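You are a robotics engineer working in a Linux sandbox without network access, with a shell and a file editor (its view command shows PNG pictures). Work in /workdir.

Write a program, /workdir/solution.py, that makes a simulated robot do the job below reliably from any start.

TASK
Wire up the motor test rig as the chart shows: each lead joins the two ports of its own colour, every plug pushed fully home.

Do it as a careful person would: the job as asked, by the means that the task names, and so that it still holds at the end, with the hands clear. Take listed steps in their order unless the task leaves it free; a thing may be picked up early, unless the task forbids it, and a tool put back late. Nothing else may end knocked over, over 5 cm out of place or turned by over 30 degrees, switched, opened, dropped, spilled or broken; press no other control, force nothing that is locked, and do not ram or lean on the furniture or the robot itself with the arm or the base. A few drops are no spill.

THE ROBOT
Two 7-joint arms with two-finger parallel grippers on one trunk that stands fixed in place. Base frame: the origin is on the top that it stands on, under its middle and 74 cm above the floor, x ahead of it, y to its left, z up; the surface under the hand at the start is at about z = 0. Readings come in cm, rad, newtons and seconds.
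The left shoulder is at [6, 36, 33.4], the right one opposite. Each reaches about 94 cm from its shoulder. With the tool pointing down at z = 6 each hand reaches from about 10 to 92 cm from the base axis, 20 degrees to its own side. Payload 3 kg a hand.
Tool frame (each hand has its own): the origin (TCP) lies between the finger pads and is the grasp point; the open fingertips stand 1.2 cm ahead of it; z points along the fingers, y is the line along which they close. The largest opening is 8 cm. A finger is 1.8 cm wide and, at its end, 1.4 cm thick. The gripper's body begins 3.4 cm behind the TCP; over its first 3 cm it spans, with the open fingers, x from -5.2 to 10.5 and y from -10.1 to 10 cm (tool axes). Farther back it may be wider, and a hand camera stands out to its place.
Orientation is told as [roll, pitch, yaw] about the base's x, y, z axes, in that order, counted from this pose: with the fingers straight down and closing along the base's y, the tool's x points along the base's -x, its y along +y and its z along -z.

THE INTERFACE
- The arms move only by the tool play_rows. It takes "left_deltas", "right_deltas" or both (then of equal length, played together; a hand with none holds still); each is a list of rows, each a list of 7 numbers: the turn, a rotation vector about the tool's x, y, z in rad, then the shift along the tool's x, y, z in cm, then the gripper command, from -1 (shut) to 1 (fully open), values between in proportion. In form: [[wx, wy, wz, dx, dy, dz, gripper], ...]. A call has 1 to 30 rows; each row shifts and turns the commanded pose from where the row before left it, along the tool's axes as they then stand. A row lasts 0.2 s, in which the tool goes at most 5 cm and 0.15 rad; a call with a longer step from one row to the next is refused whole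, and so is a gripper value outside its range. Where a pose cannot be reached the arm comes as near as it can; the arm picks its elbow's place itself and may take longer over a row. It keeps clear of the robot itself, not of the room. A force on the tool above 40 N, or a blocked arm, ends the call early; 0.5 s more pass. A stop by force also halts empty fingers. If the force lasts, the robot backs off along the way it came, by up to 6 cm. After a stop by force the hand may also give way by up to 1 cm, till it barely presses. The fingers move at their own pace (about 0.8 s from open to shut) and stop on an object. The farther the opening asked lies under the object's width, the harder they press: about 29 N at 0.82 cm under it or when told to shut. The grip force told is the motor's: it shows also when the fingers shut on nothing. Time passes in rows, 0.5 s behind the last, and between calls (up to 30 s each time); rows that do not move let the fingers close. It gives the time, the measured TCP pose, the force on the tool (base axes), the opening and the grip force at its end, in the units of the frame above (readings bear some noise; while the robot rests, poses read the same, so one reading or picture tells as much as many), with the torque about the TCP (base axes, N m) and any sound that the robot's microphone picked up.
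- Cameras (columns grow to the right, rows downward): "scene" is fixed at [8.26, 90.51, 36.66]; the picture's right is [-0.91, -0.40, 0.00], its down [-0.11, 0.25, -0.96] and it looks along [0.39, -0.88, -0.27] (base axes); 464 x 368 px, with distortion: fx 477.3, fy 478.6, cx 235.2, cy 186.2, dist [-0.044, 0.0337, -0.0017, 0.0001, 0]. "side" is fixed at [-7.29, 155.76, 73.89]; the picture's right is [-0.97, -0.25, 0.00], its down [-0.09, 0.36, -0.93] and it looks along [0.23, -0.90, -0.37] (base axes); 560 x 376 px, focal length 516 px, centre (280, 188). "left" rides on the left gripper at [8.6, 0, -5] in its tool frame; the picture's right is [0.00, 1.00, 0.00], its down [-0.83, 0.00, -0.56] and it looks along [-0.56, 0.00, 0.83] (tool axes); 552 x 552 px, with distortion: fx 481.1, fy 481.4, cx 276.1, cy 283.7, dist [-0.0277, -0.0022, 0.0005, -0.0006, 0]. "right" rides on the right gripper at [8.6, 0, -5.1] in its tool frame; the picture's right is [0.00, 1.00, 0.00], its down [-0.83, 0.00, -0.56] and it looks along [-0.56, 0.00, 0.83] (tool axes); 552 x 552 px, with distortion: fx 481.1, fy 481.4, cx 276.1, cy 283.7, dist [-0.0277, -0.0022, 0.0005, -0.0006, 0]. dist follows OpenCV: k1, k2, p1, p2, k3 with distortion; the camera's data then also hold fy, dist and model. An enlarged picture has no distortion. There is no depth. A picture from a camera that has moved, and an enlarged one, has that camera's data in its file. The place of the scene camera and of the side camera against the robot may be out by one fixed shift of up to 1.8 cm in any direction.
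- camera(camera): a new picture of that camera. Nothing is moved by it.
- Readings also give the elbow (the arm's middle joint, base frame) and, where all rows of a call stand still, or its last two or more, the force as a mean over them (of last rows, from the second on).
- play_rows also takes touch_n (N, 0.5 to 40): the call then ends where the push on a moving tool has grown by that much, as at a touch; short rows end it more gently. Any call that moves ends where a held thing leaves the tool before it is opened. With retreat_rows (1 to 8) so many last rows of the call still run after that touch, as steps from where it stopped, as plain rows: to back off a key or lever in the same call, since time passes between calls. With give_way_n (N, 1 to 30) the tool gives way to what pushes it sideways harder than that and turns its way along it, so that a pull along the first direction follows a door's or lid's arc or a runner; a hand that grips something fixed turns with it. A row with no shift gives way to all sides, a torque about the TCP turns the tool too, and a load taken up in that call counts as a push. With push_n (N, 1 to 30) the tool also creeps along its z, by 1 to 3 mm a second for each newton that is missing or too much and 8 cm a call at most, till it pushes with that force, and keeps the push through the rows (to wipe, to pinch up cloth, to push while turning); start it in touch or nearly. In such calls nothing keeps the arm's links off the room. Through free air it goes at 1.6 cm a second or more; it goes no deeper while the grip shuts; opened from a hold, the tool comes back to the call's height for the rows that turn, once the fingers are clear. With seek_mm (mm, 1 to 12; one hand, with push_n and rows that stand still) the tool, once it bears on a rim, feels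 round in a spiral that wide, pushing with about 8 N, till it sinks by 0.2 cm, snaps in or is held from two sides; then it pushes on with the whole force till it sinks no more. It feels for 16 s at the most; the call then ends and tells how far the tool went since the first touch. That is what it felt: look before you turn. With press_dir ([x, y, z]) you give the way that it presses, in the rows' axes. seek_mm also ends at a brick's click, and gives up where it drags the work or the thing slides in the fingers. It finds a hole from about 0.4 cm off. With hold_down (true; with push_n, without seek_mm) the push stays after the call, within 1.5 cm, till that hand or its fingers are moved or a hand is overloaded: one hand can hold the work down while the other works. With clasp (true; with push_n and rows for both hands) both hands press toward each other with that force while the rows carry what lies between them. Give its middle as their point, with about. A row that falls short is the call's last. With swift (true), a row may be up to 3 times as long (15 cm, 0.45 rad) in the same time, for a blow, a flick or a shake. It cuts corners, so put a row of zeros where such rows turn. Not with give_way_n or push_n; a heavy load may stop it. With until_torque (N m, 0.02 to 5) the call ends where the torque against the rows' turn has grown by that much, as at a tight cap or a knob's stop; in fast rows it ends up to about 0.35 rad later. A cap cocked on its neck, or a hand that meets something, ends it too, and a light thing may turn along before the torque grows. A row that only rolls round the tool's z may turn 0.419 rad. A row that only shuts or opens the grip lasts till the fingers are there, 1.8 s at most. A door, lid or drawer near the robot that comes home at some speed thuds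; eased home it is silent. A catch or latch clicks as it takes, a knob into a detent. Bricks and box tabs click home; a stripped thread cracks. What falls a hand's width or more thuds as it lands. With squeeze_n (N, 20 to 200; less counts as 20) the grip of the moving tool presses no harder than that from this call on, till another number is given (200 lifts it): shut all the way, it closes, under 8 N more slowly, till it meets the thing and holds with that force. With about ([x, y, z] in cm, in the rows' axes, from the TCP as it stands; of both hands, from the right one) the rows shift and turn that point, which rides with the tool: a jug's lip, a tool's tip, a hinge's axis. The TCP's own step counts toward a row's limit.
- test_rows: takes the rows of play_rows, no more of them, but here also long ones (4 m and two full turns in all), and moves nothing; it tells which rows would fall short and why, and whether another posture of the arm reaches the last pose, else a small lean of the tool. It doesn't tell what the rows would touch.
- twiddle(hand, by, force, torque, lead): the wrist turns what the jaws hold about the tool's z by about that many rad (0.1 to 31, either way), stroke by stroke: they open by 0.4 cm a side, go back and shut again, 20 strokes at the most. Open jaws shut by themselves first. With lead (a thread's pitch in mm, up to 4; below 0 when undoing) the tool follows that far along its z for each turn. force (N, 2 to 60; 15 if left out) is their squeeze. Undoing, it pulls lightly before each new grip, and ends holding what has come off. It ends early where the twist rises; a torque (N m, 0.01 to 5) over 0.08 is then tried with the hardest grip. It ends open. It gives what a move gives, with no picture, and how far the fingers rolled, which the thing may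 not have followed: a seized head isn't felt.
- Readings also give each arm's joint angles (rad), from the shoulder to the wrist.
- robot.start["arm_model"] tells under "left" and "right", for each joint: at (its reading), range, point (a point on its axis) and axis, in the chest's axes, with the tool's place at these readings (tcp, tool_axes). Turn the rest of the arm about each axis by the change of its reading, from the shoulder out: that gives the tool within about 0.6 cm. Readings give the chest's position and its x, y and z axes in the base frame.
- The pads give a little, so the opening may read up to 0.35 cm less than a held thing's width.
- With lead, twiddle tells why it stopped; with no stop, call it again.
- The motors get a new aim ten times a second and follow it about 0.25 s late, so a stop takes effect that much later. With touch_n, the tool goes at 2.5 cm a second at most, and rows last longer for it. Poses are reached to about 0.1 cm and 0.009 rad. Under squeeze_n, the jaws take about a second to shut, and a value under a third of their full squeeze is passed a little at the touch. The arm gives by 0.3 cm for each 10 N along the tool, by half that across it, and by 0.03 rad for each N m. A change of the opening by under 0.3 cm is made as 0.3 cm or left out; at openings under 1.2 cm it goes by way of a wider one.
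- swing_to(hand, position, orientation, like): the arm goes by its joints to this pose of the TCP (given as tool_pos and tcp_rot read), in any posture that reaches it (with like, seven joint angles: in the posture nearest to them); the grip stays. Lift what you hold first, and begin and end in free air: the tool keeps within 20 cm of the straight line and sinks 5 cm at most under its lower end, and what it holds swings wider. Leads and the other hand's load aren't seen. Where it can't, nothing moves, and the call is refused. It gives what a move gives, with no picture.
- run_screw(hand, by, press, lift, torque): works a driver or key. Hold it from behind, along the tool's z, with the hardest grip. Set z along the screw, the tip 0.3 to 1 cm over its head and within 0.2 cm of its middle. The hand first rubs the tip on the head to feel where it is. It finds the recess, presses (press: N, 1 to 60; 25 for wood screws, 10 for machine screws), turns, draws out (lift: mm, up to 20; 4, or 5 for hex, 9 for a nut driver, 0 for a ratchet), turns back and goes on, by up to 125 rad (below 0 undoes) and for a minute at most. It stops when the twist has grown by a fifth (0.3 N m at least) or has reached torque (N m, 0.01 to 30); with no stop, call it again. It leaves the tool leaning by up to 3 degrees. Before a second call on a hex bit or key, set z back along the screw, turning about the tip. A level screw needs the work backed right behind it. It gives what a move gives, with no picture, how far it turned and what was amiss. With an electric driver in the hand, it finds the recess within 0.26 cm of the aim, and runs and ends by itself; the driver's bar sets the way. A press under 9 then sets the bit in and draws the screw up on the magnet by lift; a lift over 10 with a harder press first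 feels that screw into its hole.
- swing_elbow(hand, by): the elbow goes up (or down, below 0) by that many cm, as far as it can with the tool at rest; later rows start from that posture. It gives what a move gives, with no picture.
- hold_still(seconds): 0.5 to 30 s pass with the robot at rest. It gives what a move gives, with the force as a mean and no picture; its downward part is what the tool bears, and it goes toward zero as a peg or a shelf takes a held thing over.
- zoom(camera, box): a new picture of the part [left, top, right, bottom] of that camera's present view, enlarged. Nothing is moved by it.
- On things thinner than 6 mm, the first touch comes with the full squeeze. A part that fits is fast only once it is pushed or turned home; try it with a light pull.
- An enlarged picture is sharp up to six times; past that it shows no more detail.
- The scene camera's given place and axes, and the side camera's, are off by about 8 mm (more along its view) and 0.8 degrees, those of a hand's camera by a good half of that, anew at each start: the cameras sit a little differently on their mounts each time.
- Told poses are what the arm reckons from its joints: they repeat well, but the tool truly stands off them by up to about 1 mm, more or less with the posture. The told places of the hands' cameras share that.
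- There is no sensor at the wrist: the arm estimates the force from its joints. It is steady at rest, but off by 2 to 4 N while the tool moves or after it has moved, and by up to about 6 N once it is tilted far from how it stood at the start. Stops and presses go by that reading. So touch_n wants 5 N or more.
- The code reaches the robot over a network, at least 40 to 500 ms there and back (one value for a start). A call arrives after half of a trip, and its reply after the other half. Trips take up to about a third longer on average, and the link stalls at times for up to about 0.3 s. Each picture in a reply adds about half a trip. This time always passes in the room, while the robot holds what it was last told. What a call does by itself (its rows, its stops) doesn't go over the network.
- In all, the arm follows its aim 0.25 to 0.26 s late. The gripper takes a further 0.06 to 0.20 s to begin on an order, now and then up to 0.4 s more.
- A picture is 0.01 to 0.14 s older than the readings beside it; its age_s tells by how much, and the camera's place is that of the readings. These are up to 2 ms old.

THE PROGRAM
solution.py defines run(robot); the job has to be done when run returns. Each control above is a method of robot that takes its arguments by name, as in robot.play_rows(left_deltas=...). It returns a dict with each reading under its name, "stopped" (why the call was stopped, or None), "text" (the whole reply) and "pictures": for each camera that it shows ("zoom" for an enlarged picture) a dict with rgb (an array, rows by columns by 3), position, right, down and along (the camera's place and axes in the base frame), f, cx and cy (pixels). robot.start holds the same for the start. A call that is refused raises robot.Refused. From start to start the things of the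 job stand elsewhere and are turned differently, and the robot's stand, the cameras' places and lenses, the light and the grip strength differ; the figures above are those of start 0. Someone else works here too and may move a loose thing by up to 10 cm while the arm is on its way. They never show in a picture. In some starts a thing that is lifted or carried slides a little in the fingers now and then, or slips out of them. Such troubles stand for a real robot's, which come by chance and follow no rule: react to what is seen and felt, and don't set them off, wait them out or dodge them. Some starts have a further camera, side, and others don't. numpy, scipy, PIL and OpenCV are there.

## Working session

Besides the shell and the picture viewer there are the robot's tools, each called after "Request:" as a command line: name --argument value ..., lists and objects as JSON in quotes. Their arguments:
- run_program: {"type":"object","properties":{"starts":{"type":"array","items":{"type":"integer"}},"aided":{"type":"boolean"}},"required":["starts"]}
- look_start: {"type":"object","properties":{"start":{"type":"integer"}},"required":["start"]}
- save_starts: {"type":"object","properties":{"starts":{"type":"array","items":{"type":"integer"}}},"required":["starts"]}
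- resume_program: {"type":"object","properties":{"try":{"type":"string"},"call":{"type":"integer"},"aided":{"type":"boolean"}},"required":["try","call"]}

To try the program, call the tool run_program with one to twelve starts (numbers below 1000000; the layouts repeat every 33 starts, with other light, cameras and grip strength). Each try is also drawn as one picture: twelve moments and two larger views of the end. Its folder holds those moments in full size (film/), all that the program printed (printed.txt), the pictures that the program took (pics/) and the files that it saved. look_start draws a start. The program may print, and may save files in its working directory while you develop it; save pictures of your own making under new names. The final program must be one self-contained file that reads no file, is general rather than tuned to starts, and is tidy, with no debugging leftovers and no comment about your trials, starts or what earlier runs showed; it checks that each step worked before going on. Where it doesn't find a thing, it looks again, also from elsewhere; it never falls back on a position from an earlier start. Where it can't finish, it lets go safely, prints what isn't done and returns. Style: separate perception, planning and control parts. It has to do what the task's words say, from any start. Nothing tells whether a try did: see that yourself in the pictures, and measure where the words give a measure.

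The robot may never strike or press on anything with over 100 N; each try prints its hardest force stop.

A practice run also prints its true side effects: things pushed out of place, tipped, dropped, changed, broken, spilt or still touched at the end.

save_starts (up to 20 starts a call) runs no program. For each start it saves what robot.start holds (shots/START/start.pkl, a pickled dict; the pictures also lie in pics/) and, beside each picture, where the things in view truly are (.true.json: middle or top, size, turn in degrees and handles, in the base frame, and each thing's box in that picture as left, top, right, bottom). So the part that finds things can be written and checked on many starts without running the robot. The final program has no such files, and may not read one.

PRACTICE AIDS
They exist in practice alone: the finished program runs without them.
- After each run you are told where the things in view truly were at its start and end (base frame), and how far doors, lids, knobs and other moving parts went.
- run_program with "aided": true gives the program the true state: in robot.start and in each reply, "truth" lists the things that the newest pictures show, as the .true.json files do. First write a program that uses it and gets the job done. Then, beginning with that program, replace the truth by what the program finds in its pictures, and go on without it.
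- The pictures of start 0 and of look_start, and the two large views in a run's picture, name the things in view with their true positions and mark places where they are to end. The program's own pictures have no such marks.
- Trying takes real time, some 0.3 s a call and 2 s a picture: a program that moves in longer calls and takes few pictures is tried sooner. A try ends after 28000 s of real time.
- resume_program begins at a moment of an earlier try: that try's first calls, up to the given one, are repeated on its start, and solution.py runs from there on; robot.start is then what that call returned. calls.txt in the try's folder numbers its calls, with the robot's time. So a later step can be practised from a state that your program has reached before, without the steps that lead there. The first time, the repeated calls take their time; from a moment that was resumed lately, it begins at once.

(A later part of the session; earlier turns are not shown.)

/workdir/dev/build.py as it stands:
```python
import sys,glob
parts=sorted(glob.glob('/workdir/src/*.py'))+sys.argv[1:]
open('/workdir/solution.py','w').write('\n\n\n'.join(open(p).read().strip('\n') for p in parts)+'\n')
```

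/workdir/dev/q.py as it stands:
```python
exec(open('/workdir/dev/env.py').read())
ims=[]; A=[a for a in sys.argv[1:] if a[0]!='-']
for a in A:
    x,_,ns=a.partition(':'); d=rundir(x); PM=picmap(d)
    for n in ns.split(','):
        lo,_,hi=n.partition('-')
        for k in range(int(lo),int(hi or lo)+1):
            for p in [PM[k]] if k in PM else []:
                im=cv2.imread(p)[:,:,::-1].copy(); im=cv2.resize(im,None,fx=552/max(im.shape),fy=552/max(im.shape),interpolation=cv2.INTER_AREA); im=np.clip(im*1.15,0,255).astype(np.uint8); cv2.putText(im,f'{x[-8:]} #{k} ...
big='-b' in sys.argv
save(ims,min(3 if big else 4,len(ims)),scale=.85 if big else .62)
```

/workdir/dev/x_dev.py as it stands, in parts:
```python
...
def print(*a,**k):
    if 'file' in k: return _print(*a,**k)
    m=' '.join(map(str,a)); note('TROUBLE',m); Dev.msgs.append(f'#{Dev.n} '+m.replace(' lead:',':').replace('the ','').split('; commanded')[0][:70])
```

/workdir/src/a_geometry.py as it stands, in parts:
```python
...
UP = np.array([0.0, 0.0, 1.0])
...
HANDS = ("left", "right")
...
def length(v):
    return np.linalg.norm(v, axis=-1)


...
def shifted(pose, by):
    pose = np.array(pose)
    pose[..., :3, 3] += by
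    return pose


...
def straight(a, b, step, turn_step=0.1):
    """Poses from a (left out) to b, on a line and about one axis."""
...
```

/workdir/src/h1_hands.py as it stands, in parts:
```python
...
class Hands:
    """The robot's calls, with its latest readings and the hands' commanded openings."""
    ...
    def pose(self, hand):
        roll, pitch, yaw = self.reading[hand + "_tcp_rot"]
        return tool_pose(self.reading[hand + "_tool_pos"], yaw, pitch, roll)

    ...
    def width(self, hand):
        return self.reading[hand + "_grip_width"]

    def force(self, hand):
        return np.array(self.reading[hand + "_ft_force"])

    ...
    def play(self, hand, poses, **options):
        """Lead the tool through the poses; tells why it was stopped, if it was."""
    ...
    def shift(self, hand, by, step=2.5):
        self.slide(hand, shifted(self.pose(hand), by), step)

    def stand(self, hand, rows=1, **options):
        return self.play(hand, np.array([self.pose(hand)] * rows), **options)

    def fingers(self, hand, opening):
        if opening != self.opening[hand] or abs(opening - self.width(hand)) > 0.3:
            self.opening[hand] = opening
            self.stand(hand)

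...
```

Request:
resume_program --try "056_start10" --call 329

```text
start 10: the program ran to its end; ended at 572 s after 13 calls; force stops 0; side effects: none; picture: runs/058_start10/film.png
truly, at the start (base frame, cm): red lead middle [38.2, 34.6, 0.3]; red plug middle [40.5, 27.0, 0.6], turned -144.0 degrees; red plug middle [44.2, 29.4, 0.6], turned -145.0 degrees; black lead middle [19.1, 22.2, 0.3]; black plug middle [19.7, 14.2, 0.6], turned -158.0 degrees; black plug middle [23.8, 15.7, 0.6], turned -158.0 degrees; blue lead middle [42.5, -26.6, 0.3]; blue plug middle [45.1, -19.0, 0.6], turned 179.0 degrees; yellow lead middle [34.0, -24.4, 0.3]; yellow plug middle [30.5, -17.3, 0.6], turned -168.0 degrees; yellow plug middle [34.8, -16.5, 0.6], turned -168.0 degrees; orange lead middle [13.9, -19.7, 0.3]; orange plug middle [14.5, -11.8, 0.6], turned 162.0 degrees; orange plug middle [18.6, -13.3, 0.6], turned 162.0 degrees; white lead middle [35.2, 27.8, 0.3]; white plug middle [34.7, 20.1, 0.6], turned -151.0 degrees
truly, at the end (base frame, cm): red lead middle [38.2, 34.6, 0.3]; red plug middle [40.5, 27.0, 0.6], turned -144.0 degrees; red plug middle [44.2, 29.4, 0.6], turned -145.0 degrees; black lead middle [19.1, 22.2, 0.3]; black plug middle [19.7, 14.2, 0.6], turned -158.0 degrees; black plug middle [23.8, 15.7, 0.6], turned -158.0 degrees; blue lead middle [42.5, -26.6, 0.3]; blue plug middle [45.1, -19.0, 0.6], turned 179.0 degrees; yellow lead middle [34.0, -24.4, 0.3]; yellow plug middle [30.5, -17.3, 0.6], turned -168.0 degrees; yellow plug middle [34.8, -16.5, 0.6], turned -168.0 degrees; orange lead middle [36.0, -0.7, 6.1]; orange plug middle [34.9, 0.3, 3.9], turned -1.0 degrees; orange plug middle [34.9, -5.6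, 3.7], turned 60.0 degrees; white lead middle [30.0, 1.2, 6.5]; white plug middle [32.9, 3.6, 3.9], turned 90.0 degrees
9:[ 2 -3 -3] 10:[ 2 -2 -2] 12:[ 2 -2  0] 13:[ 0 -1 -2] 15:[ 0 -2 -2] 16:[ 1 -4 -1] 18:[ 2 -3  0] 19:[ 2 -2 -1] 21:[ 1 -1  0]
```

```bash
cd /workdir && cat > dev/x_e9.py <<'EOF'
np.set_printoptions(suppress=True,precision=2)
MODE='shoulder'
def run(robot):
    H=Hands(robot); h=min(HANDS,key=lambda h:H.pose(h)[2,3]); H.opening[h]=1.7; T=H.pose(h)
    def show(t):
        tr=robot.camera(camera=h)['truth']; z=[(p['centre'][2],p['foot_top_z'],p['tilt']) for p in tr if 'plug' in p['name'] and length(np.array(p['centre'][:2])-T[:2,3])<1]
        print(t,H.pose(h)[:3,3],np.round(H.force(h)),H.width(h),z)
    def relax(): H.play(h,[shifted(H.pose(h),H.force(h)*(.015,.015,.03))])
    def push(f,n=10): H.stand(h,n,push_n=f,press_dir=(-H.pose(h)[2,:3]).tolist())
    show('start')
    if MODE=='shoulder':
        H.play(h,straight(T,shifted(T,2*UP),.7)); H.fingers(h,.7); show('neck')
        for f in (8,15,28): push(f); show(f'push{f}')
    else:
        H.fingers(h,0); show('grip')
        for f in (15,28): push(f); show(f'push{f}')
    relax(); show('relax'); H.fingers(h,1.7); H.shift(h,2*UP); show('end')
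EOF
python3 dev/build.py dev/x_e9.py
```

```text
(no output)
```

Request:
resume_program --try "056_start10" --call 329 --aided true

```text
start 10: the program crashed; ended at 572 s after 10 calls; force stops 0; side effects: orange lead a is still touched; orange lead is still touched; picture: runs/059_start10/film.png
truly, at the start (base frame, cm): red lead middle [38.2, 34.6, 0.3]; red plug middle [40.5, 27.0, 0.6], turned -144.0 degrees; red plug middle [44.2, 29.4, 0.6], turned -145.0 degrees; black lead middle [19.1, 22.2, 0.3]; black plug middle [19.7, 14.2, 0.6], turned -158.0 degrees; black plug middle [23.8, 15.7, 0.6], turned -158.0 degrees; blue lead middle [42.5, -26.6, 0.3]; blue plug middle [45.1, -19.0, 0.6], turned 179.0 degrees; yellow lead middle [34.0, -24.4, 0.3]; yellow plug middle [30.5, -17.3, 0.6], turned -168.0 degrees; yellow plug middle [34.8, -16.5, 0.6], turned -168.0 degrees; orange lead middle [13.9, -19.7, 0.3]; orange plug middle [14.5, -11.8, 0.6], turned 162.0 degrees; orange plug middle [18.6, -13.3, 0.6], turned 162.0 degrees; white lead middle [35.2, 27.8, 0.3]; white plug middle [34.7, 20.1, 0.6], turned -151.0 degrees
truly, at the end (base frame, cm): red lead middle [38.2, 34.6, 0.3]; red plug middle [40.5, 27.0, 0.6], turned -144.0 degrees; red plug middle [44.2, 29.4, 0.6], turned -145.0 degrees; black lead middle [19.1, 22.2, 0.3]; black plug middle [19.7, 14.2, 0.6], turned -158.0 degrees; black plug middle [23.8, 15.7, 0.6], turned -158.0 degrees; blue lead middle [42.5, -26.6, 0.3]; blue plug middle [45.1, -19.0, 0.6], turned 179.0 degrees; yellow lead middle [34.0, -24.4, 0.3]; yellow plug middle [30.5, -17.3, 0.6], turned -168.0 degrees; yellow plug middle [34.8, -16.5, 0.6], turned -168.0 degrees; orange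 lead middle [36.1, -0.7, 5.9]; orange plug middle [35.0, 0.4, 3.7], turned -1.0 degrees; orange plug middle [34.9, -5.6, 3.7], turned 60.0 degrees; white lead middle [30.0, 1.2, 6.5]; white plug middle [32.9, 3.6, 3.9], turned 90.0 degrees
start [35.12  0.39  5.12] [ 2. -4. -1.] 1.73 [(3.9, [1.5, 6.2], 1)]
neck [35.    0.35  6.75] [ 0. -3. -3.] 0.82 [(3.9, [1.5, 6.2], 1)]
push8 [35.09  0.42  6.57] [-1. -4.  6.] 0.81 [(3.7, [1.3, 6.0], 2)]
push15 [35.1   0.45  6.56] [-3. -6. 18.] 0.81 [(3.7, [1.3, 6.0], 2)]
push28 [35.14  0.53  6.57] [-5. -7. 28.] 0.81 [(3.7, [1.3, 6.1], 4)]
Traceback (most recent call last):
  File "solution.py", line 2251, in run
    relax(); show('relax'); H.fingers(h,1.7); H.shift(h,2*UP); show('end')
    ~~~~~^^
  File "solution.py", line 2242, in relax
    def relax(): H.play(h,[shifted(H.pose(h),H.force(h)*(.015,.015,.03))])
                 ~~~~~~^^^^^^^^^^^^^^^^^^^^^^^^^^^^^^^^^^^^^^^^^^^^^^^^^^^
  File "solution.py", line 1608, in play
    steps = inverse(np.concatenate([self.pose(hand)[None], poses[:-1]])) @ poses
                    ~~~~~~~~~~~~~~^^^^^^^^^^^^^^^^^^^^^^^^^^^^^^^^^^^^^
ValueError: all the input arrays must have same number of dimensions, but the array at index 0 has 3 dimension(s) and the array at index 1 has 1 dimension(s)
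```

```bash
cd /workdir && cat > dev/pr.py <<'EOF'
import sys,re,glob,os
tot=[0,0,0]
for d in sorted(glob.glob(f'/workdir/runs/{sys.argv[1]}')):
    out=[];cur=None
    for l in open(d+'/log.txt'):
        if m:=re.search(r'fit \d+ hold \w+ tip \[(.*?)\] tilt \[\s*(-?\d+)',l): tip=float(m[1].split()[2]); tilt=m[2]
        if l.startswith('> push_pin_home'): w=l.split(); cur=[w[2][0]+' '+w[3]]; out.append(cur)
        if l.startswith('> push_blade') or l.startswith('> wire') or l.startswith('> finish'): cur=None
        if cur and ("'seek_mm': 4" in l or "{'push_n': 25}" in l):
            p,r=re.findall(r'\[(.*?)\]',l)[:2]; z=float(p.split()[2]); port=int(cur[0].split('>')[1]); top=2.96 if port>9 else 2.65
            cur.append((l.split()[0]+' ' if len(cur)==1 else '')+(f't{tilt}:' if 'seek' in l else '~')+f'{z-tip-top+1.38:.2f}'[int(z-tip-top+1.38<1):]+('*' if 'snap' in l.split('}')[1] else ''))
    for c in out: tot[min(len(c)-2,2)]+=1
    print(os.path.basename(d),' | '.join(' '.join(c) for c in out if len(c)>int(sys.argv[2] if len(sys.argv)>2 else 3)))
print('first press / one twist / more',tot)
EOF
python3 dev/pr.py '056*'
```

```text
056_start0 l blue>3 #392 t4:.28 ~.15 ~.15 ~.14 t6:.31 ~.29 ~.31 ~.29 | l red>7 #787 t4:.23 ~.12 ~.11 ~.11 t3:.35 ~.28 ~.27 ~.27 t3:.33 ~.29 ~.28 ~.28 t2:.27 ~.22 ~.22 ~.22 t2:.38 ~.18 ~.16 ~.17
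056_start10 r orange>5 #324 t6:.29 ~.23 ~.24*
056_start11 r yellow>1 #705 t-0:.86 ~.33 ~0.34*
056_start13 
056_start2 r orange>5 #360 t3:.38 ~.14 ~0.02 ~0.01 t5:.51 ~.27 ~.27 ~.29 t4:.34 ~.26 ~.25 ~.26 t7:.37 ~.31 ~.31 ~.31 t6:.41 ~.38 ~.37*
056_start5 r yellow>4 #478 t2:.52 ~.29 ~.27 ~.25 t4:.15*
056_start8 r blue>3 #357 t3:.21 ~.10 ~.11 ~.11 t5:.12 ~.09*
056_start9 l yellow>4 #448 t8:1.26 t3:1.58 t13:1.51 t10:1.33 t11:1.40 | l yellow>1 #552 t12:.10 ~0.25 ~0.34 ~0.31
first press / one twist / more [62, 7, 9]
```

```bash
cd /workdir && python3 dev/q.py 056_start0:785,795,812,829,831,390,399,409 056_start2:358,367,385,394
```

```text
(no output)
```

View /workdir/dev/a.png

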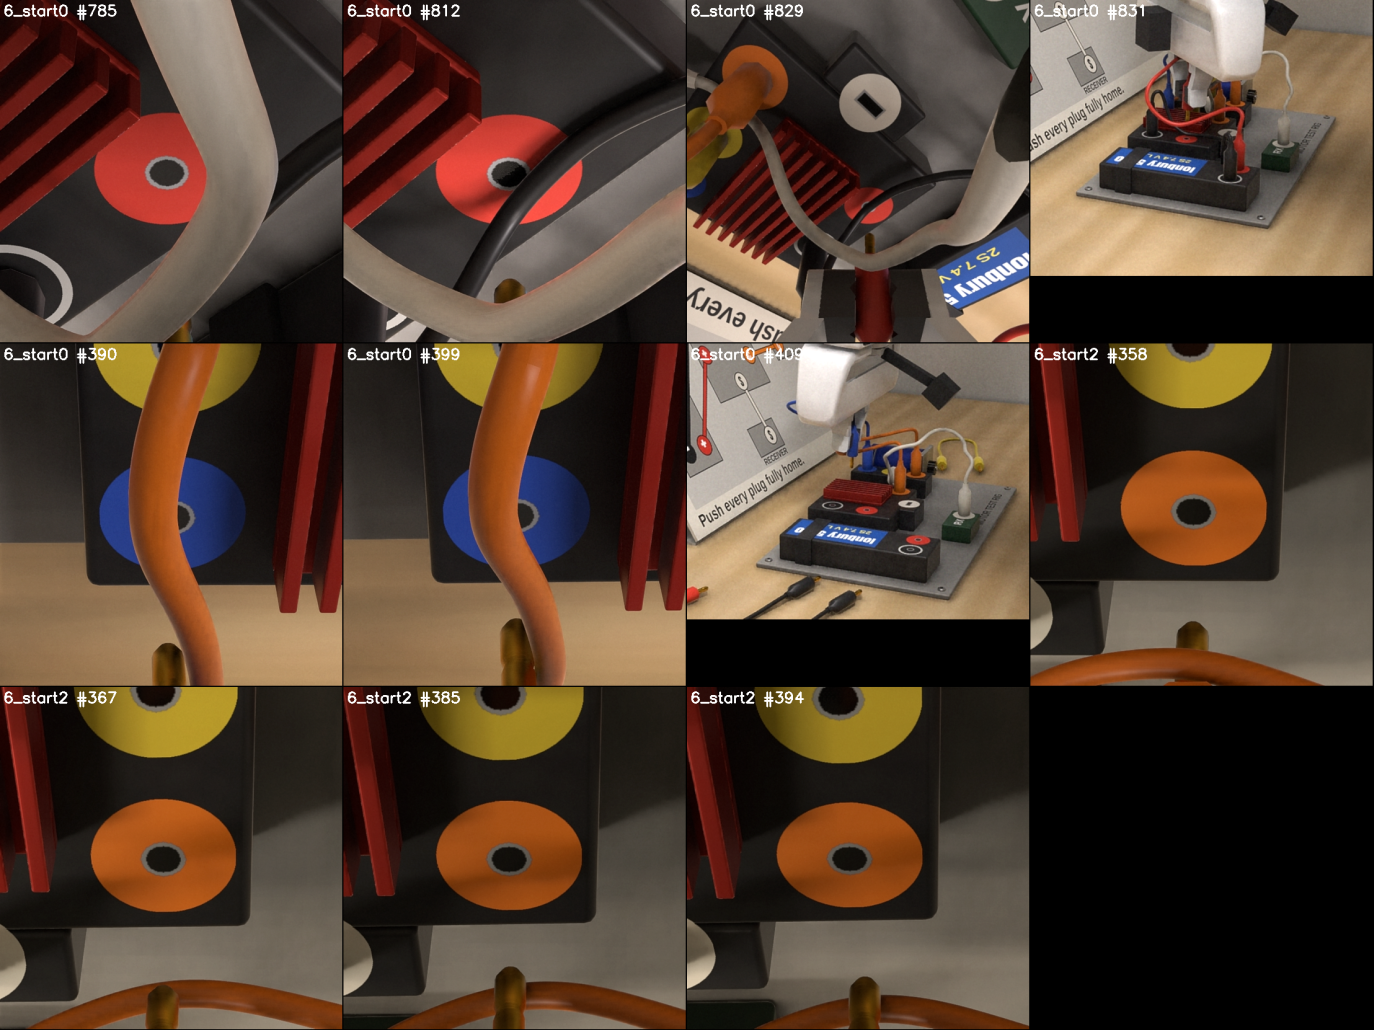

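```bash
cd /workdir && wc -l src/*.py && ls dev dev/bak && cat src/i_job.py
```

```text
   115 src/a_geometry.py
    56 src/b_things.py
    77 src/c_vision.py
   104 src/d1_rig.py
   119 src/d2_colours.py
   252 src/d3_plugs.py
   128 src/e_arm.py
   195 src/f_room.py
   507 src/g_plans.py
   100 src/h1_hands.py
    35 src/h2_eyes.py
   524 src/i_job.py
  2212 total
dev:
a.png
aft.py
b.png
b.sh
ba0.pkl
ba0.py
bak
base.py
bias.py
bl.py
build.py
c0.txt
c1.txt
cache
cache.py
cal.pkl
calres.pkl
cam.py
col.pkl
env.py
f.py
fin.py
g.py
kin.py
kin0.py
l.sh
last.sh
lay.py
lib1.py
lib2.py
m.py
m0.png
m1.png
m2.png
maps.py
mont.py
n.py
ng.py
p.py
pr.py
q.py
rigv.py
rigv2.py
routes0.pkl
routes1.pkl
sim.py
sims.sh
sims.txt
st.py
st2.py
t.py
t1.py
t10.py
t11.py
t12.py
t13.py
t14.py
t15.py
t16.py
t17.py
t18.py
t19.py
t2.py
t20.py
t21.py
t22.py
t23.py
t24.py
t25.py
t26.py
t27.py
t28.py
t29.py
t3.py
t30.py
t31.py
t32.py
t33.py
t34.py
t35.py
t36.py
t37.py
t4.py
t5.py
t6.py
t7.py
t8.py
t9.py
truths.py
w.py
x_dev.py
x_e1.py
x_e2.py
x_e3.py
x_e4.py
x_e5.py
x_e6.py
x_e7.py
x_e8.py
x_e9.py
x_film.py
x_pop.py
x_survey.py
x_t1.py
x_t2.py
x_t3.py
zs.py

dev/bak:
src_036
src_045
src_047
src_055
# =============================================================================
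# The job
# =============================================================================

# The leans about the tool's axes, in degrees, through which a binding blade is rocked.
ROCKING = ((0, 0, 0), (0, 4, 0), (0, -4, 0), (3, 0, 3), (-3, 0, -3),
           (0, 9, 0), (0, -9, 0), (-3, 0, 5), (3, 0, -5), (0, 0, 0))


class Job:
    ROUNDS, ATTEMPTS = 3, 6

    def __init__(self, robot):
        self.hands, self.room, self.floor = Hands(robot), Room(), Floor()
        self.planner = Planner(robot.start, self.room, self.floor)
        self.arms = self.planner.arms
        self.eyes = Eyes(self.hands, self.arms)
        self.rigs = {}          # the rig's pose as each arm reckons it
        self.ports = {}         # colour: its two ports, the outer one first
        self.spots = {}         # colour: where its lead was last seen or left
        self.loads = {}         # hand: what it holds

    def wire_up(self):
        self.study_rig()
        self.survey()
        for _ in range(self.ROUNDS):
            for colour in COLOURS:
                self.wire(colour)
            self.check_ports()
            if all(map(self.wired, COLOURS)):
                break

    def wired(self, colour):
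        return all(port in self.room.seated for port in self.ports[colour])

    def wire(self, colour):
        """Plug in both ends of a lead, starting a plug anew after each trouble."""
        troubles = 0
        while not self.wired(colour) and troubles < self.ATTEMPTS:
            errand = self.errand(colour)
            try:
                try:
                    self.connect(errand)
                except NoGrasp as trouble:
                    print(f"{colour} lead: {trouble}")
                    self.rearrange(errand, trouble.plug)
                    troubles += 1
            except Trouble as trouble:
                print(f"{colour} lead: {trouble}")
                troubles += 1
                self.recover()
            if self.hands.pops:
                self.check_ports()

    def errand(self, colour):
        first, second = sorted(self.ports[colour], key=lambda port: port in self.room.seated)
        return self.planner.errand(PlugShape(colour), first, second if second in self.room.seated else None)

    def connect(self, errand):
        giver = self.pick_up(errand)
        self.hand_over(giver, errand)
        self.plug_in(other(giver), errand)

    def rearrange(self, errand, plug):
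        """Lay a lead whose plugs cannot be taken down anew; if need be, unplug its other end for that."""
        shape, picks = errand.shape, []
        if errand.anchor is None:
            picks, plug = self.planner.pinches(shape), None
        elif plug is not None:
            picks = self.planner.pinches(shape, plug)
        if shape.colour in self.spots:
            self.planner.note_mishap(self.spots[shape.colour])
        if picks:
            self.pinch_up(errand, picks[0], plug)
            self.set_down(picks[0].hand)
            self.rest(picks[0].hand)
        elif errand.anchor is not None:
            self.plug_in(*self.unplug(shape, errand.anchor_port))

    def recover(self):
        """Put down what is still held, and bring both hands back."""
        for hand in sorted(HANDS, key=lambda hand: hand in self.loads):
            for step in (self.set_down, self.let_go, self.rest):
                try:
                    step(hand)
                except Trouble as trouble:
                    print(trouble)

    # --- moving ------------------------------------------------------------------------------------

    def go(self, hand, joints, load=None):
        """Swing to the posture; tells whether there was a way."""
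        if np.abs(self.hands.joints(hand) - joints).max() < 0.02:
            return True
        way = self.planner.route(hand, self.hands.state(), joints, load)
        for posture in way or ():
            self.hands.swing(hand, self.arms[hand], posture)
        return way is not None

    def go_to_any(self, hand, poses, dislike=0.0):
        joints, _, cost = self.planner.approaches(hand, np.array(poses), self.hands.width(hand),
                                                  near=self.hands.joints(hand))
        cost = cost + dislike
        cost[~self.planner.clear_of_partner(hand, joints, 8, self.hands.joints(other(hand)))] = np.inf
        return any(self.go(hand, joints[i]) for i in np.argsort(cost)[:3] if np.isfinite(cost[i]))

    def rest(self, hand):
        """Bring the arm back; where it finds no way, it first draws the hand back."""
        for _ in range(4):
            if self.go(hand, self.planner.rests[hand]):
                return
            self.hands.touch(hand, self.planner.retreat(hand, self.hands.state()), 12, 0.5)
        raise Trouble(f"the {hand} arm found no way back")

    def look_at(self, hand, point, distance):
        ways = np.array(list(itertools.product((0, -40, 40, -80, 80), (0, -14, 12)))) * DEG
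        poses = [viewing_pose(point, distance, yaw, STRAIGHT_DOWN + lean) for yaw, lean in ways]
        return self.go_to_any(hand, poses, np.abs(ways) @ (0.3, 4))

    # --- getting to know the bench -----------------------------------------------------------------

    def study_rig(self):
        for hand in HANDS:
            pose = self.hands.pose(hand)
            self.hands.slide(hand, shifted(pose, max(36 - pose[2, 3], 0.1) * UP), 4)
        self.rest("right")
        for place in ((35, 3, 0), (25, 12, 0), (40, 18, 0), (35, -12, 0), (20, -5, 0)):
            if self.look_at("left", np.array(place), 44):
                self.room.rig = find_rig(self.eyes.view("left"))
                if self.room.rig is not None:
                    break
        else:
            raise Trouble("the rig was not found")
        for hand in HANDS:
            self.study_camera(hand)
            self.rest(hand)

    def study_camera(self, hand):
        """See the ports from several sides, to learn the camera's mount and colours and the rig's pose."""
        middle, views = apply(self.room.rig, (-3.5, 3, 2.6)), []
        for distance, yaw, pitch in ((38, 0, 34), (27, 0, 5), (27, 50, 5), (27, 95, 0), (27, 95, 28), (27, 140, 30)):
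            if self.go_to_any(hand, [viewing_pose(middle, distance + more, -self.arms[hand].side * yaw * DEG, pitch * DEG)
                                     for more in (0, 6)], (0, 1)):
                views.append(self.eyes.view(hand))
        self.eyes.mounts[hand], self.rigs[hand] = calibrate(views, self.room.rig)
        self.room.rig = self.rigs[hand]
        self.eyes.palettes[hand] = palette = Palette(views[0], self.room.rig)
        names = [palette.port_colour(views[0], place) for place in apply(self.room.rig, PORT_PLACES)]
        if all(names.count(colour) == 2 for colour in COLOURS):
            outward = np.argsort(-length(PORT_PLACES - (0, 3, 0)))
            self.ports = {colour: [port for port in outward if names[port] == colour] for colour in COLOURS}

    def survey(self):
        """Look the whole bench over for the chart and the loose leads."""
        views = []
        for hand in HANDS:
            for x, y in ((15, 19), (40, 22)):
                if self.look_at(hand, np.array([x, self.arms[hand].side * y, 0]), 46):
                    views.append(self.eyes.view(hand))
                    self.floor.take_in(views[-1], self.room)
            self.rest(hand)
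        if self.room.chart is None:
            self.room.chart = find_chart(self.floor)
        for colour in COLOURS:
            shape = PlugShape(colour)
            if not any(port in self.room.seated for port in self.ports[colour]):
                found = distinct([plug for view in views for plug in find_plugs(view, shape, self.room)], shape)
                places = [shape.centre(plug) for _, plug in found[:1]] + [p for p, _ in self.floor.strands(colour)]
                self.spots.update({colour: place for place in places[:1]})

    def check_ports(self):
        self.hands.pops = 0
        self.rest("right")
        for yaw in (-50, -100, 0):
            if self.go_to_any("left", [viewing_pose(apply(self.room.rig, (-3.5, 4, 3)), 29, yaw * DEG, 0)]):
                self.hands.fingers("left", 8)
                self.port_views = getattr(self, "port_views", []) + [self.eyes.view("left")] + [
                    self.eyes.close_view("left", apply(self.room.rig, place), 14) for place in ((0, -2, 3), (-4, 9, 3))]
        self.rest("left")

    # --- taking a lead up --------------------------------------------------------------------------

    def look_for(self, errand):
        """Find the lead's loose plugs from above: the hand that sees them, and each (score, pose)."""
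        shape = errand.shape
        for attempt in range(3):
            if attempt == 2 and errand.anchor is None or shape.colour not in self.spots:
                self.survey()
            spot = self.spots.get(shape.colour, self.room.port(errand.port))
            if errand.anchor is not None and attempt:
                spot = errand.anchor + (3 - 2 * attempt) * 5 * np.cross(UP, unit(spot - errand.anchor))
            hand = "left" if spot[1] > 0 else "right"
            self.rest(other(hand))
            self.hands.fingers(hand, 8)
            if self.look_at(hand, spot * (1, 1, 0), 34 + 5 * attempt):
                view = self.eyes.view(hand)
                self.floor.take_in(view, self.room)
                found = [(score, plug) for score, plug in find_plugs(view, shape, self.room)
                         if errand.anchor is None or length(plug[:3, 3] - errand.anchor) < CABLE_LENGTH + 3]
                if found:
                    self.spots[shape.colour] = shape.centre(found[0][1])
                    return hand, found[:2]
        raise NoGrasp("no loose plug was found")

    def look_from_side(self, hand, shape, plug):
        """A close view of a lying plug from its side, in a list that is empty if there is no way to one."""
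        middle, yaw = shape.centre(plug), np.arctan2(plug[1, 2], plug[0, 2])
        ways = np.array(list(itertools.product((-90, 90), (0, -25, 25, -50, 50), (0, 10), (26, 33))))
        poses = np.array([viewing_pose(middle, far, yaw + (side + off) * DEG, pitch * DEG)
                          for side, off, pitch, far in ways])
        rays = middle + np.arange(2, 14, 2)[:, None, None] * unit((poses @ CAMERA)[:, :3, 3] - middle)
        hidden = 5 * (self.room.distance(rays).min(0) < 0.5) + (self.room.loop_distance(rays).min(0) < 0)
        found = self.go_to_any(hand, poses, np.abs(ways) @ (0, 0.03, 0.08, 0.08) + hidden)
        return [self.eyes.close_view(hand, middle + UP, 10)] if found else []

    def choose_pick(self, errand):
        """The best grasp, with its plug, the roll of that plug's blade, and the side to which the cable bends."""
        shape = errand.shape
        hand, found = self.look_for(errand)
        stuck = None
        for _, plug, above in ranked((min((pick.cost for pick in self.planner.picks(shape, plug)), default=50) - 5 * score,
                                      plug, self.eyes.close_view(hand, shape.centre(plug), 10)) for score, plug in found):
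            views = [above] + self.look_from_side(hand, shape, plug)
            plug, fit = locate_resting_plug(views, shape, plug, self.room)
            if fit > 0.58:
                stuck = plug
                roll = turn("z", resting_roll(views, shape, plug) if shape.keyed else 0)
                curl = self.floor.curl(shape, plug) * (errand.anchor is None)
                for pick in self.planner.useful_picks(errand, plug @ roll, curl):
                    return pick, plug, roll, curl
        raise NoGrasp("no plug can be taken where it lies", stuck)

    def pick_up(self, errand):
        """Take a plug by its front end, across the fingers; tells with which hand."""
        shape = errand.shape
        pick, plug, roll, curl = self.choose_pick(errand)
        with self.planner.venture(pick.pose[:3, 3]):
            self.hover(pick)
            near = self.eyes.close_view(pick.hand, shape.points(plug, 2.0)[0], 7)
            plug, (fit,) = fit_plug([near], [1e-3], shape, plug, (0.03, 0.3, 0.2, 0.1, 0.02))
            if fit < 0.4:
                raise Trouble("the plug is not where it was seen")
            for play in (0.06, -0.1):
                pose = self.planner.front_grasp(shape, plug, *pick.way, play)
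                if pose is not None:
                    break
            else:
                raise Trouble("there is no room for the fingers")
            self.grasp(pick.hand, pose, PICK_OPENING, (0.8, 1.35))
        hold = centred(inverse(self.hands.pose(pick.hand)) @ plug @ roll)
        self.take_up(pick.hand, Load(shape, hold, errand.anchor, curl @ pose[:3, :3]))
        return pick.hand

    def pinch_up(self, errand, pick, plug):
        """Take a lead by any part of it, or close to the plug if that is given."""
        with self.planner.venture(pick.pose[:3, 3]):
            self.hover(pick)
            self.grasp(pick.hand, pick.pose, PINCH_OPENING, (0.15, 1.6))
        hold = make_pose((0, 0, 0.9)) @ turn("y", 90 * DEG) if plug is None else centred(inverse(pick.pose) @ plug)
        self.take_up(pick.hand, Load(errand.shape, hold, errand.anchor))

    def unplug(self, shape, port):
        """Draw a plug out of its port again; gives the hand that holds it and the errand back."""
        hand, load = self.grasp_standing(shape, port)
        self.hands.shift(hand, 2.5 * UP, 0.25)
        self.hands.pops = 0
        del self.room.seated[port]
        self.take_up(hand, load, 0.8 * (self.spots[shape.colour] - self.room.port(port)) * (1, 1, 0))
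        return hand, self.planner.errand(shape, port, None)

    def grasp_standing(self, shape, port):
        """Take hold of the plug that stands in the port, with its cable out between the fingers."""
        cable = self.room.seated.pop(port)
        options = self.planner.standing_grasps(shape, port, cable)
        self.room.seated[port] = cable
        for _, hand, grip, way in options[:4]:
            self.rest(other(hand))
            self.hands.fingers(hand, RELEASE_OPENING + 1)
            if self.go(hand, way.hover):
                self.room.rig = self.rigs[hand]
                seat = seated_pose(self.room.rig, port, shape)
                pose = seat @ turn("z", way.roll) @ inverse(grip)
                self.grasp(hand, pose, RELEASE_OPENING, (0.8, 1.35), 2.3)
                return hand, Load(shape, inverse(pose) @ seat, None, cable @ pose[:3, :3])
        raise Trouble("there is no way to the plug in its port")

    def hover(self, pick):
        self.rest(other(pick.hand))
        self.hands.fingers(pick.hand, PICK_OPENING + 1.5)
        if not self.go(pick.hand, pick.hover):
            raise Trouble("there is no way to the lead")

    def grasp(self, hand, pose, opening, widths, slow=1.4):
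        """Come in along the fingers and shut them; what they hold has to be as wide as expected."""
        self.hands.opening[hand] = opening
        self.hands.slide(hand, backed(pose, slow), 1.2)
        self.hands.touch(hand, pose, 12, 0.25)
        if length((self.hands.pose(hand) - pose)[:3, 3]) > 0.4:
            raise Trouble("something is in the fingers' way")
        self.hands.fingers(hand, 0)
        if not widths[0] < self.hands.width(hand) < widths[1]:
            raise Trouble("the grasp missed")

    def take_up(self, hand, load, toward=np.zeros(3)):
        self.loads[hand] = load
        self.floor.forget(load.shape.colour)
        pose = self.hands.pose(hand)
        _, top, _ = self.planner.lift(hand, self.hands.joints(hand), pose, load, toward)
        rise = min(top[2, 3] - pose[2, 3], 3)
        self.hands.trace(hand, [shifted(pose, rise * UP), top], 1.5)

    # --- passing a plug on -------------------------------------------------------------------------

    def hand_over(self, giver, errand):
        """Pass the plug to the other hand, which takes it from behind, pointing along the fingers."""
        shape, taker, load = errand.shape, other(giver), self.loads[giver]
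        grip, insertions = self.planner.takers_grip(taker, errand)
        for meeting in self.planner.meetings(giver, self.hands.joints(giver), load, errand, grip, insertions)[:6]:
            if self.go(giver, meeting.giving, load):
                self.hands.fingers(taker, TAKE_OPENING)
                if self.go(taker, meeting.hover):
                    break
        else:
            raise Trouble("the hands cannot meet")
        view = self.eyes.grip_view(taker, giver, shape.centre(load.hold), 7)
        seen, fit = track_plug(view, 0.1, shape, load.hold, (0.2, 0.02, 0.15, 0.02, 0.15))
        pose = self.hands.pose(giver) @ (seen if fit > 0.5 else load.hold) @ turn("z", meeting.roll) @ inverse(grip)
        self.grasp(taker, pose, TAKE_OPENING, (0.8, 1.35))
        hold = grip @ turn("z", -meeting.roll if shape.keyed else 0)
        self.loads = {taker: Load(shape, hold, load.anchor, meeting.curl)}
        self.hands.fingers(giver, PICK_OPENING + 1)
        self.hands.slide(giver, backed(self.hands.pose(giver), HOVER))
        self.rest(giver)
        self.measure_hold(taker)

    def measure_hold(self, hand):
        """See how the plug sits in the fingers; tells how far the camera has it beside their middle."""
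        load, shape = self.loads[hand], self.loads[hand].shape
        view = self.eyes.grip_view(hand, hand, shape.points(load.hold, 1.8)[0], 5)
        hold, fit = track_plug(view, 0.03, shape, load.hold, (0.25, 0.1, 0.25, 0.01, 0.1))
        if shape.keyed:
            blade, blade_fit = track_blade([view], shape, hold)
            hold = blade if blade_fit > 0.6 else hold
        if fit < 0.4 or hold[2, 2] < np.cos(22 * DEG):
            raise Trouble("the plug sits badly in the fingers")
        load.hold = centred(hold)
        return hold[1, 3]

    # --- plugging in and putting down --------------------------------------------------------------

    def plug_in(self, hand, errand):
        shape, load, self.room.rig = errand.shape, self.loads[hand], self.rigs[hand]
        ways = self.planner.insertions(hand, errand, load.hold, (0, np.pi) if shape.keyed else ROLLS,
                                       self.hands.joints(hand), load.curl)
        way = self.lay_down(hand, errand, ways) if load.anchor is None else self.go_over_port(hand, ways)
        (self.push_blade_home if shape.keyed else self.push_pin_home)(hand, errand, way.roll)
        self.room.seated[errand.port] = BEARINGS[bearing_of(self.hands.pose(hand)[:3, :3] @ load.curl)]
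        if load.anchor is not None:
            self.room.loops.append(self.ports[shape.colour])
        del self.loads[hand]
        self.let_go(hand)
        self.rest(hand)

    def go_over_port(self, hand, ways):
        """Go to the first of the insertions to which there is a way, and give it."""
        for way in ways[:4]:
            if self.go(hand, way.hover, self.loads[hand]):
                return way
        raise Trouble("there is no way to the port")

    def lay_down(self, hand, errand, ways):
        """Go to the port so that the lead's other plug comes to lie beside the rig; gives the insertion."""
        load = self.loads[hand]
        for first, poses, way in itertools.islice(self.planner.lay_downs(hand, errand, ways, load.curl), 4):
            if self.go(hand, first, load):
                out = unit((poses[0] - way.pose)[:3, 3] * (1, 1, 0))
                self.hands.trace(hand, poses[1:], 1.2)
                self.planner.note_laying(errand.port, out)
                self.spots[load.shape.colour] = self.room.port(errand.port) + 12 * out
                return way
        raise Trouble("there is no way to lay the lead down")

    def push_pin_home(self, hand, errand, roll):
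        """Line the pin up with its hole, feel for that, and push till the plug snaps in."""
        load, shape, port = self.loads[hand], errand.shape, self.room.port(errand.port)
        seat = seated_pose(self.room.rig, errand.port, shape) @ turn("z", roll)
        favoured = unit((self.spots[shape.colour] - port if load.anchor is None else port - load.anchor) * (1, 1, 0))
        for shifts in itertools.islice(self.planner.entries(errand, load, seat @ inverse(load.hold), favoured), 5):
            self.hands.slide(hand, shifted(seat @ inverse(load.hold), (shape.pin + 2.5) * UP), 1.0)
            aside = self.measure_hold(hand)
            tool = shifted(seat, self.disc_offset(hand, port)) @ inverse(shifted(load.hold, (0, aside, 0)))
            self.hands.trace(hand, [shifted(tool, by) for by in shifts], 0.6)
            snapped = self.hands.press(hand, 24, seek_mm=4)
            if (self.hands.pose(hand) - tool)[2, 3] < shape.pin - 0.35 and self.twist_home(hand, snapped):
                return
        self.hands.shift(hand, 3 * UP, 1.0)
        raise Trouble("the plug did not snap in")

    def disc_offset(self, hand, place):
        """By how much the hand's camera has a port off its place; nothing, where it is not clearly seen."""
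        offset = locate_discs(self.eyes.close_view(hand, place, 5), place[None], 0.2)[0] - place
        return offset if length(offset) < 0.3 else np.zeros(3)

    def twist_home(self, hand, snapped):
        """Push on a pin that has entered its hole, twisting it so that it does not bind, till it has
        snapped in and once more; tells whether it did."""
        tip = self.loads[hand].hold[:3, 3]
        spins = self.planner.twisting(hand, self.hands.joints(hand), self.hands.pose(hand), tip)
        for _ in range(3):
            snapped = snapped or self.hands.rock(hand, 25, spins, tip)
        if snapped:
            self.hands.rock(hand, 20, spins, tip)
        return self.hands.press(hand, 20 if snapped else 30, seek_mm=1) or snapped

    def push_blade_home(self, hand, errand, roll):
        """Line the blade up with its slot, tap about for that, and push till the plug snaps in."""
        for _ in range(4):
            mouth = self.line_up_blade(hand, errand, roll)
            if self.tap_for_slot(hand, mouth) and self.rock_home(hand):
                return
            self.hands.shift(hand, 3.5 * UP, 1.0)
            self.measure_hold(hand)
        raise Trouble("the plug did not snap in")

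    def line_up_blade(self, hand, errand, roll):
        """Measure the blade in the fingers against several backgrounds, and the port from close by.
        Gives the plug's pose with its tip in the slot's mouth."""
        load, shape, views = self.loads[hand], errand.shape, []
        mouth = shifted(seated_pose(self.room.rig, errand.port, shape), shape.pin * UP)
        for height in (7.5, 5, 2.5):
            self.hands.slide(hand, shifted(mouth @ turn("z", roll) @ inverse(load.hold), height * UP))
            views.append(self.eyes.grip_view(hand, hand, load.hold[:3, 3], 4))
        hold, fit = track_blade(views, shape, load.hold)
        load.hold = hold if fit > 0.58 else load.hold
        self.hands.shift(hand, 1.5 * UP)
        ways = [way for half in (0, np.pi)
                for way in self.planner.insertions(hand, errand, load.hold, [roll + half], self.hands.joints(hand))]
        mouth = mouth @ turn("z", self.go_over_port(hand, ways).roll)
        self.hands.slide(hand, shifted(mouth @ inverse(load.hold), 2.5 * UP))
        return shifted(mouth, self.disc_offset(hand, mouth[:3, 3]))

    def tap(self, hand, plug):
        """Set the held plug down lightly at this pose; gives where it came to rest."""
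        load, now = self.loads[hand], self.hands.pose(hand)
        goal = plug @ inverse(load.hold)
        self.hands.trace(hand, [shifted(now, ((goal - now)[2, 3] + 0.5) * UP), shifted(goal, 0.5 * UP),
                                shifted(goal, 0.3 * UP)], 0.7)
        self.hands.touch(hand, shifted(goal, -0.9 * UP), 7, 0.08)
        return self.hands.pose(hand) @ load.hold

    def tap_for_slot(self, hand, mouth):
        """Tap till the blade sinks into the slot; tells whether it did.

        The picture leaves the tip's place open along the line of sight, which a tap beside the slot settles."""
        load, search = self.loads[hand], SlotSearch(mouth)
        tip = self.tap(hand, shifted(mouth @ make_pose((0, 0.6, 0)), 0.3 * UP))[:3, 3]
        sight = tip - (self.hands.pose(hand) @ CAMERA)[:3, 3]
        load.hold = shifted(load.hold, (mouth[2, 3] - tip[2]) * sight / sight[2] @ self.hands.pose(hand)[:3, :3])
        for _ in range(9):
            plug = self.tap(hand, search.best())
            if plug[2, 3] < mouth[2, 3] - 0.22:
                return True
            search.rule_out(plug)
        return False

    def rock_home(self, hand):
        """Push on a blade that has entered its slot, rocking it where it binds; tells whether it snapped in."""
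        tip, leaning, snapped = self.loads[hand].hold[:3, 3], np.zeros(3), self.hands.heard("snap")
        for lean in np.array(ROCKING) * DEG:
            if snapped:
                break
            snapped, leaning = self.hands.rock(hand, 24, [(lean - leaning) / 5] * 5, tip), lean
        return self.hands.press(hand, 30, seek_mm=1) or snapped

    def set_down(self, hand):
        """Lay what the hand holds on a bare part of the table, and let go of it there."""
        load = self.loads.pop(hand, None)
        if load is None:
            return
        self.spots[load.shape.colour] = self.hands.pose(hand)[:3, 3]
        if self.hands.width(hand) > 0.12:
            self.take_up(hand, load)
            del self.loads[hand]
            for first, poses in itertools.islice(self.planner.set_downs(hand, self.hands.joints(hand), load), 4):
                if self.go(hand, first, load):
                    self.spots[load.shape.colour] = (0.3 * poses[0] + 0.7 * poses[-1])[:3, 3]
                    self.hands.trace(hand, poses[1:], 1.2)
                    break
            self.let_go(hand)

    def let_go(self, hand):
        """Open the fingers and draw back. They open wide as soon as they can, to shed the cable,
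        and go back to try otherwise if they hook one."""
        if self.hands.opening[hand] > 5 or np.abs(self.hands.joints(hand) - self.planner.rests[hand]).max() < 0.1:
            return
        self.hands.fingers(hand, max(self.hands.opening[hand], RELEASE_OPENING))
        self.hands.slide(hand, backed(self.hands.pose(hand), 2.3), 0.8)
        while self.planner.finger_clearance(self.hands.pose(hand), 6) < 0.1:
            self.hands.shift(hand, 1.5 * UP, 0.8)
        low, unloaded = self.hands.pose(hand), self.hands.force(hand)
        for opening in (6, 1.5, 3.5):
            self.hands.fingers(hand, opening)
            self.hands.slide(hand, backed(low, 6), 1.5)
            if length(self.hands.force(hand) - unloaded) < 4.5 or opening == 3.5:
                break
            self.hands.slide(hand, low, 1.5)
        self.hands.fingers(hand, 6)


def centred(hold):
    """The hold once the fingers have pressed the plug into their middle plane."""
    along = hold[:3, 2]
    return shifted(tilted(hold, np.cross(along, unit(along * (1, 0, 1)))), (0, -hold[1, 3], 0))


def run(robot):
    job = Job(robot)
    try:
        job.wire_up()
    except Trouble as trouble:
        print(trouble)
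        job.recover()
    missing = [colour for colour in COLOURS if not job.ports or not job.wired(colour)]
    print(f"Not wired: {', '.join(missing)}." if missing else "All leads are wired.")
```

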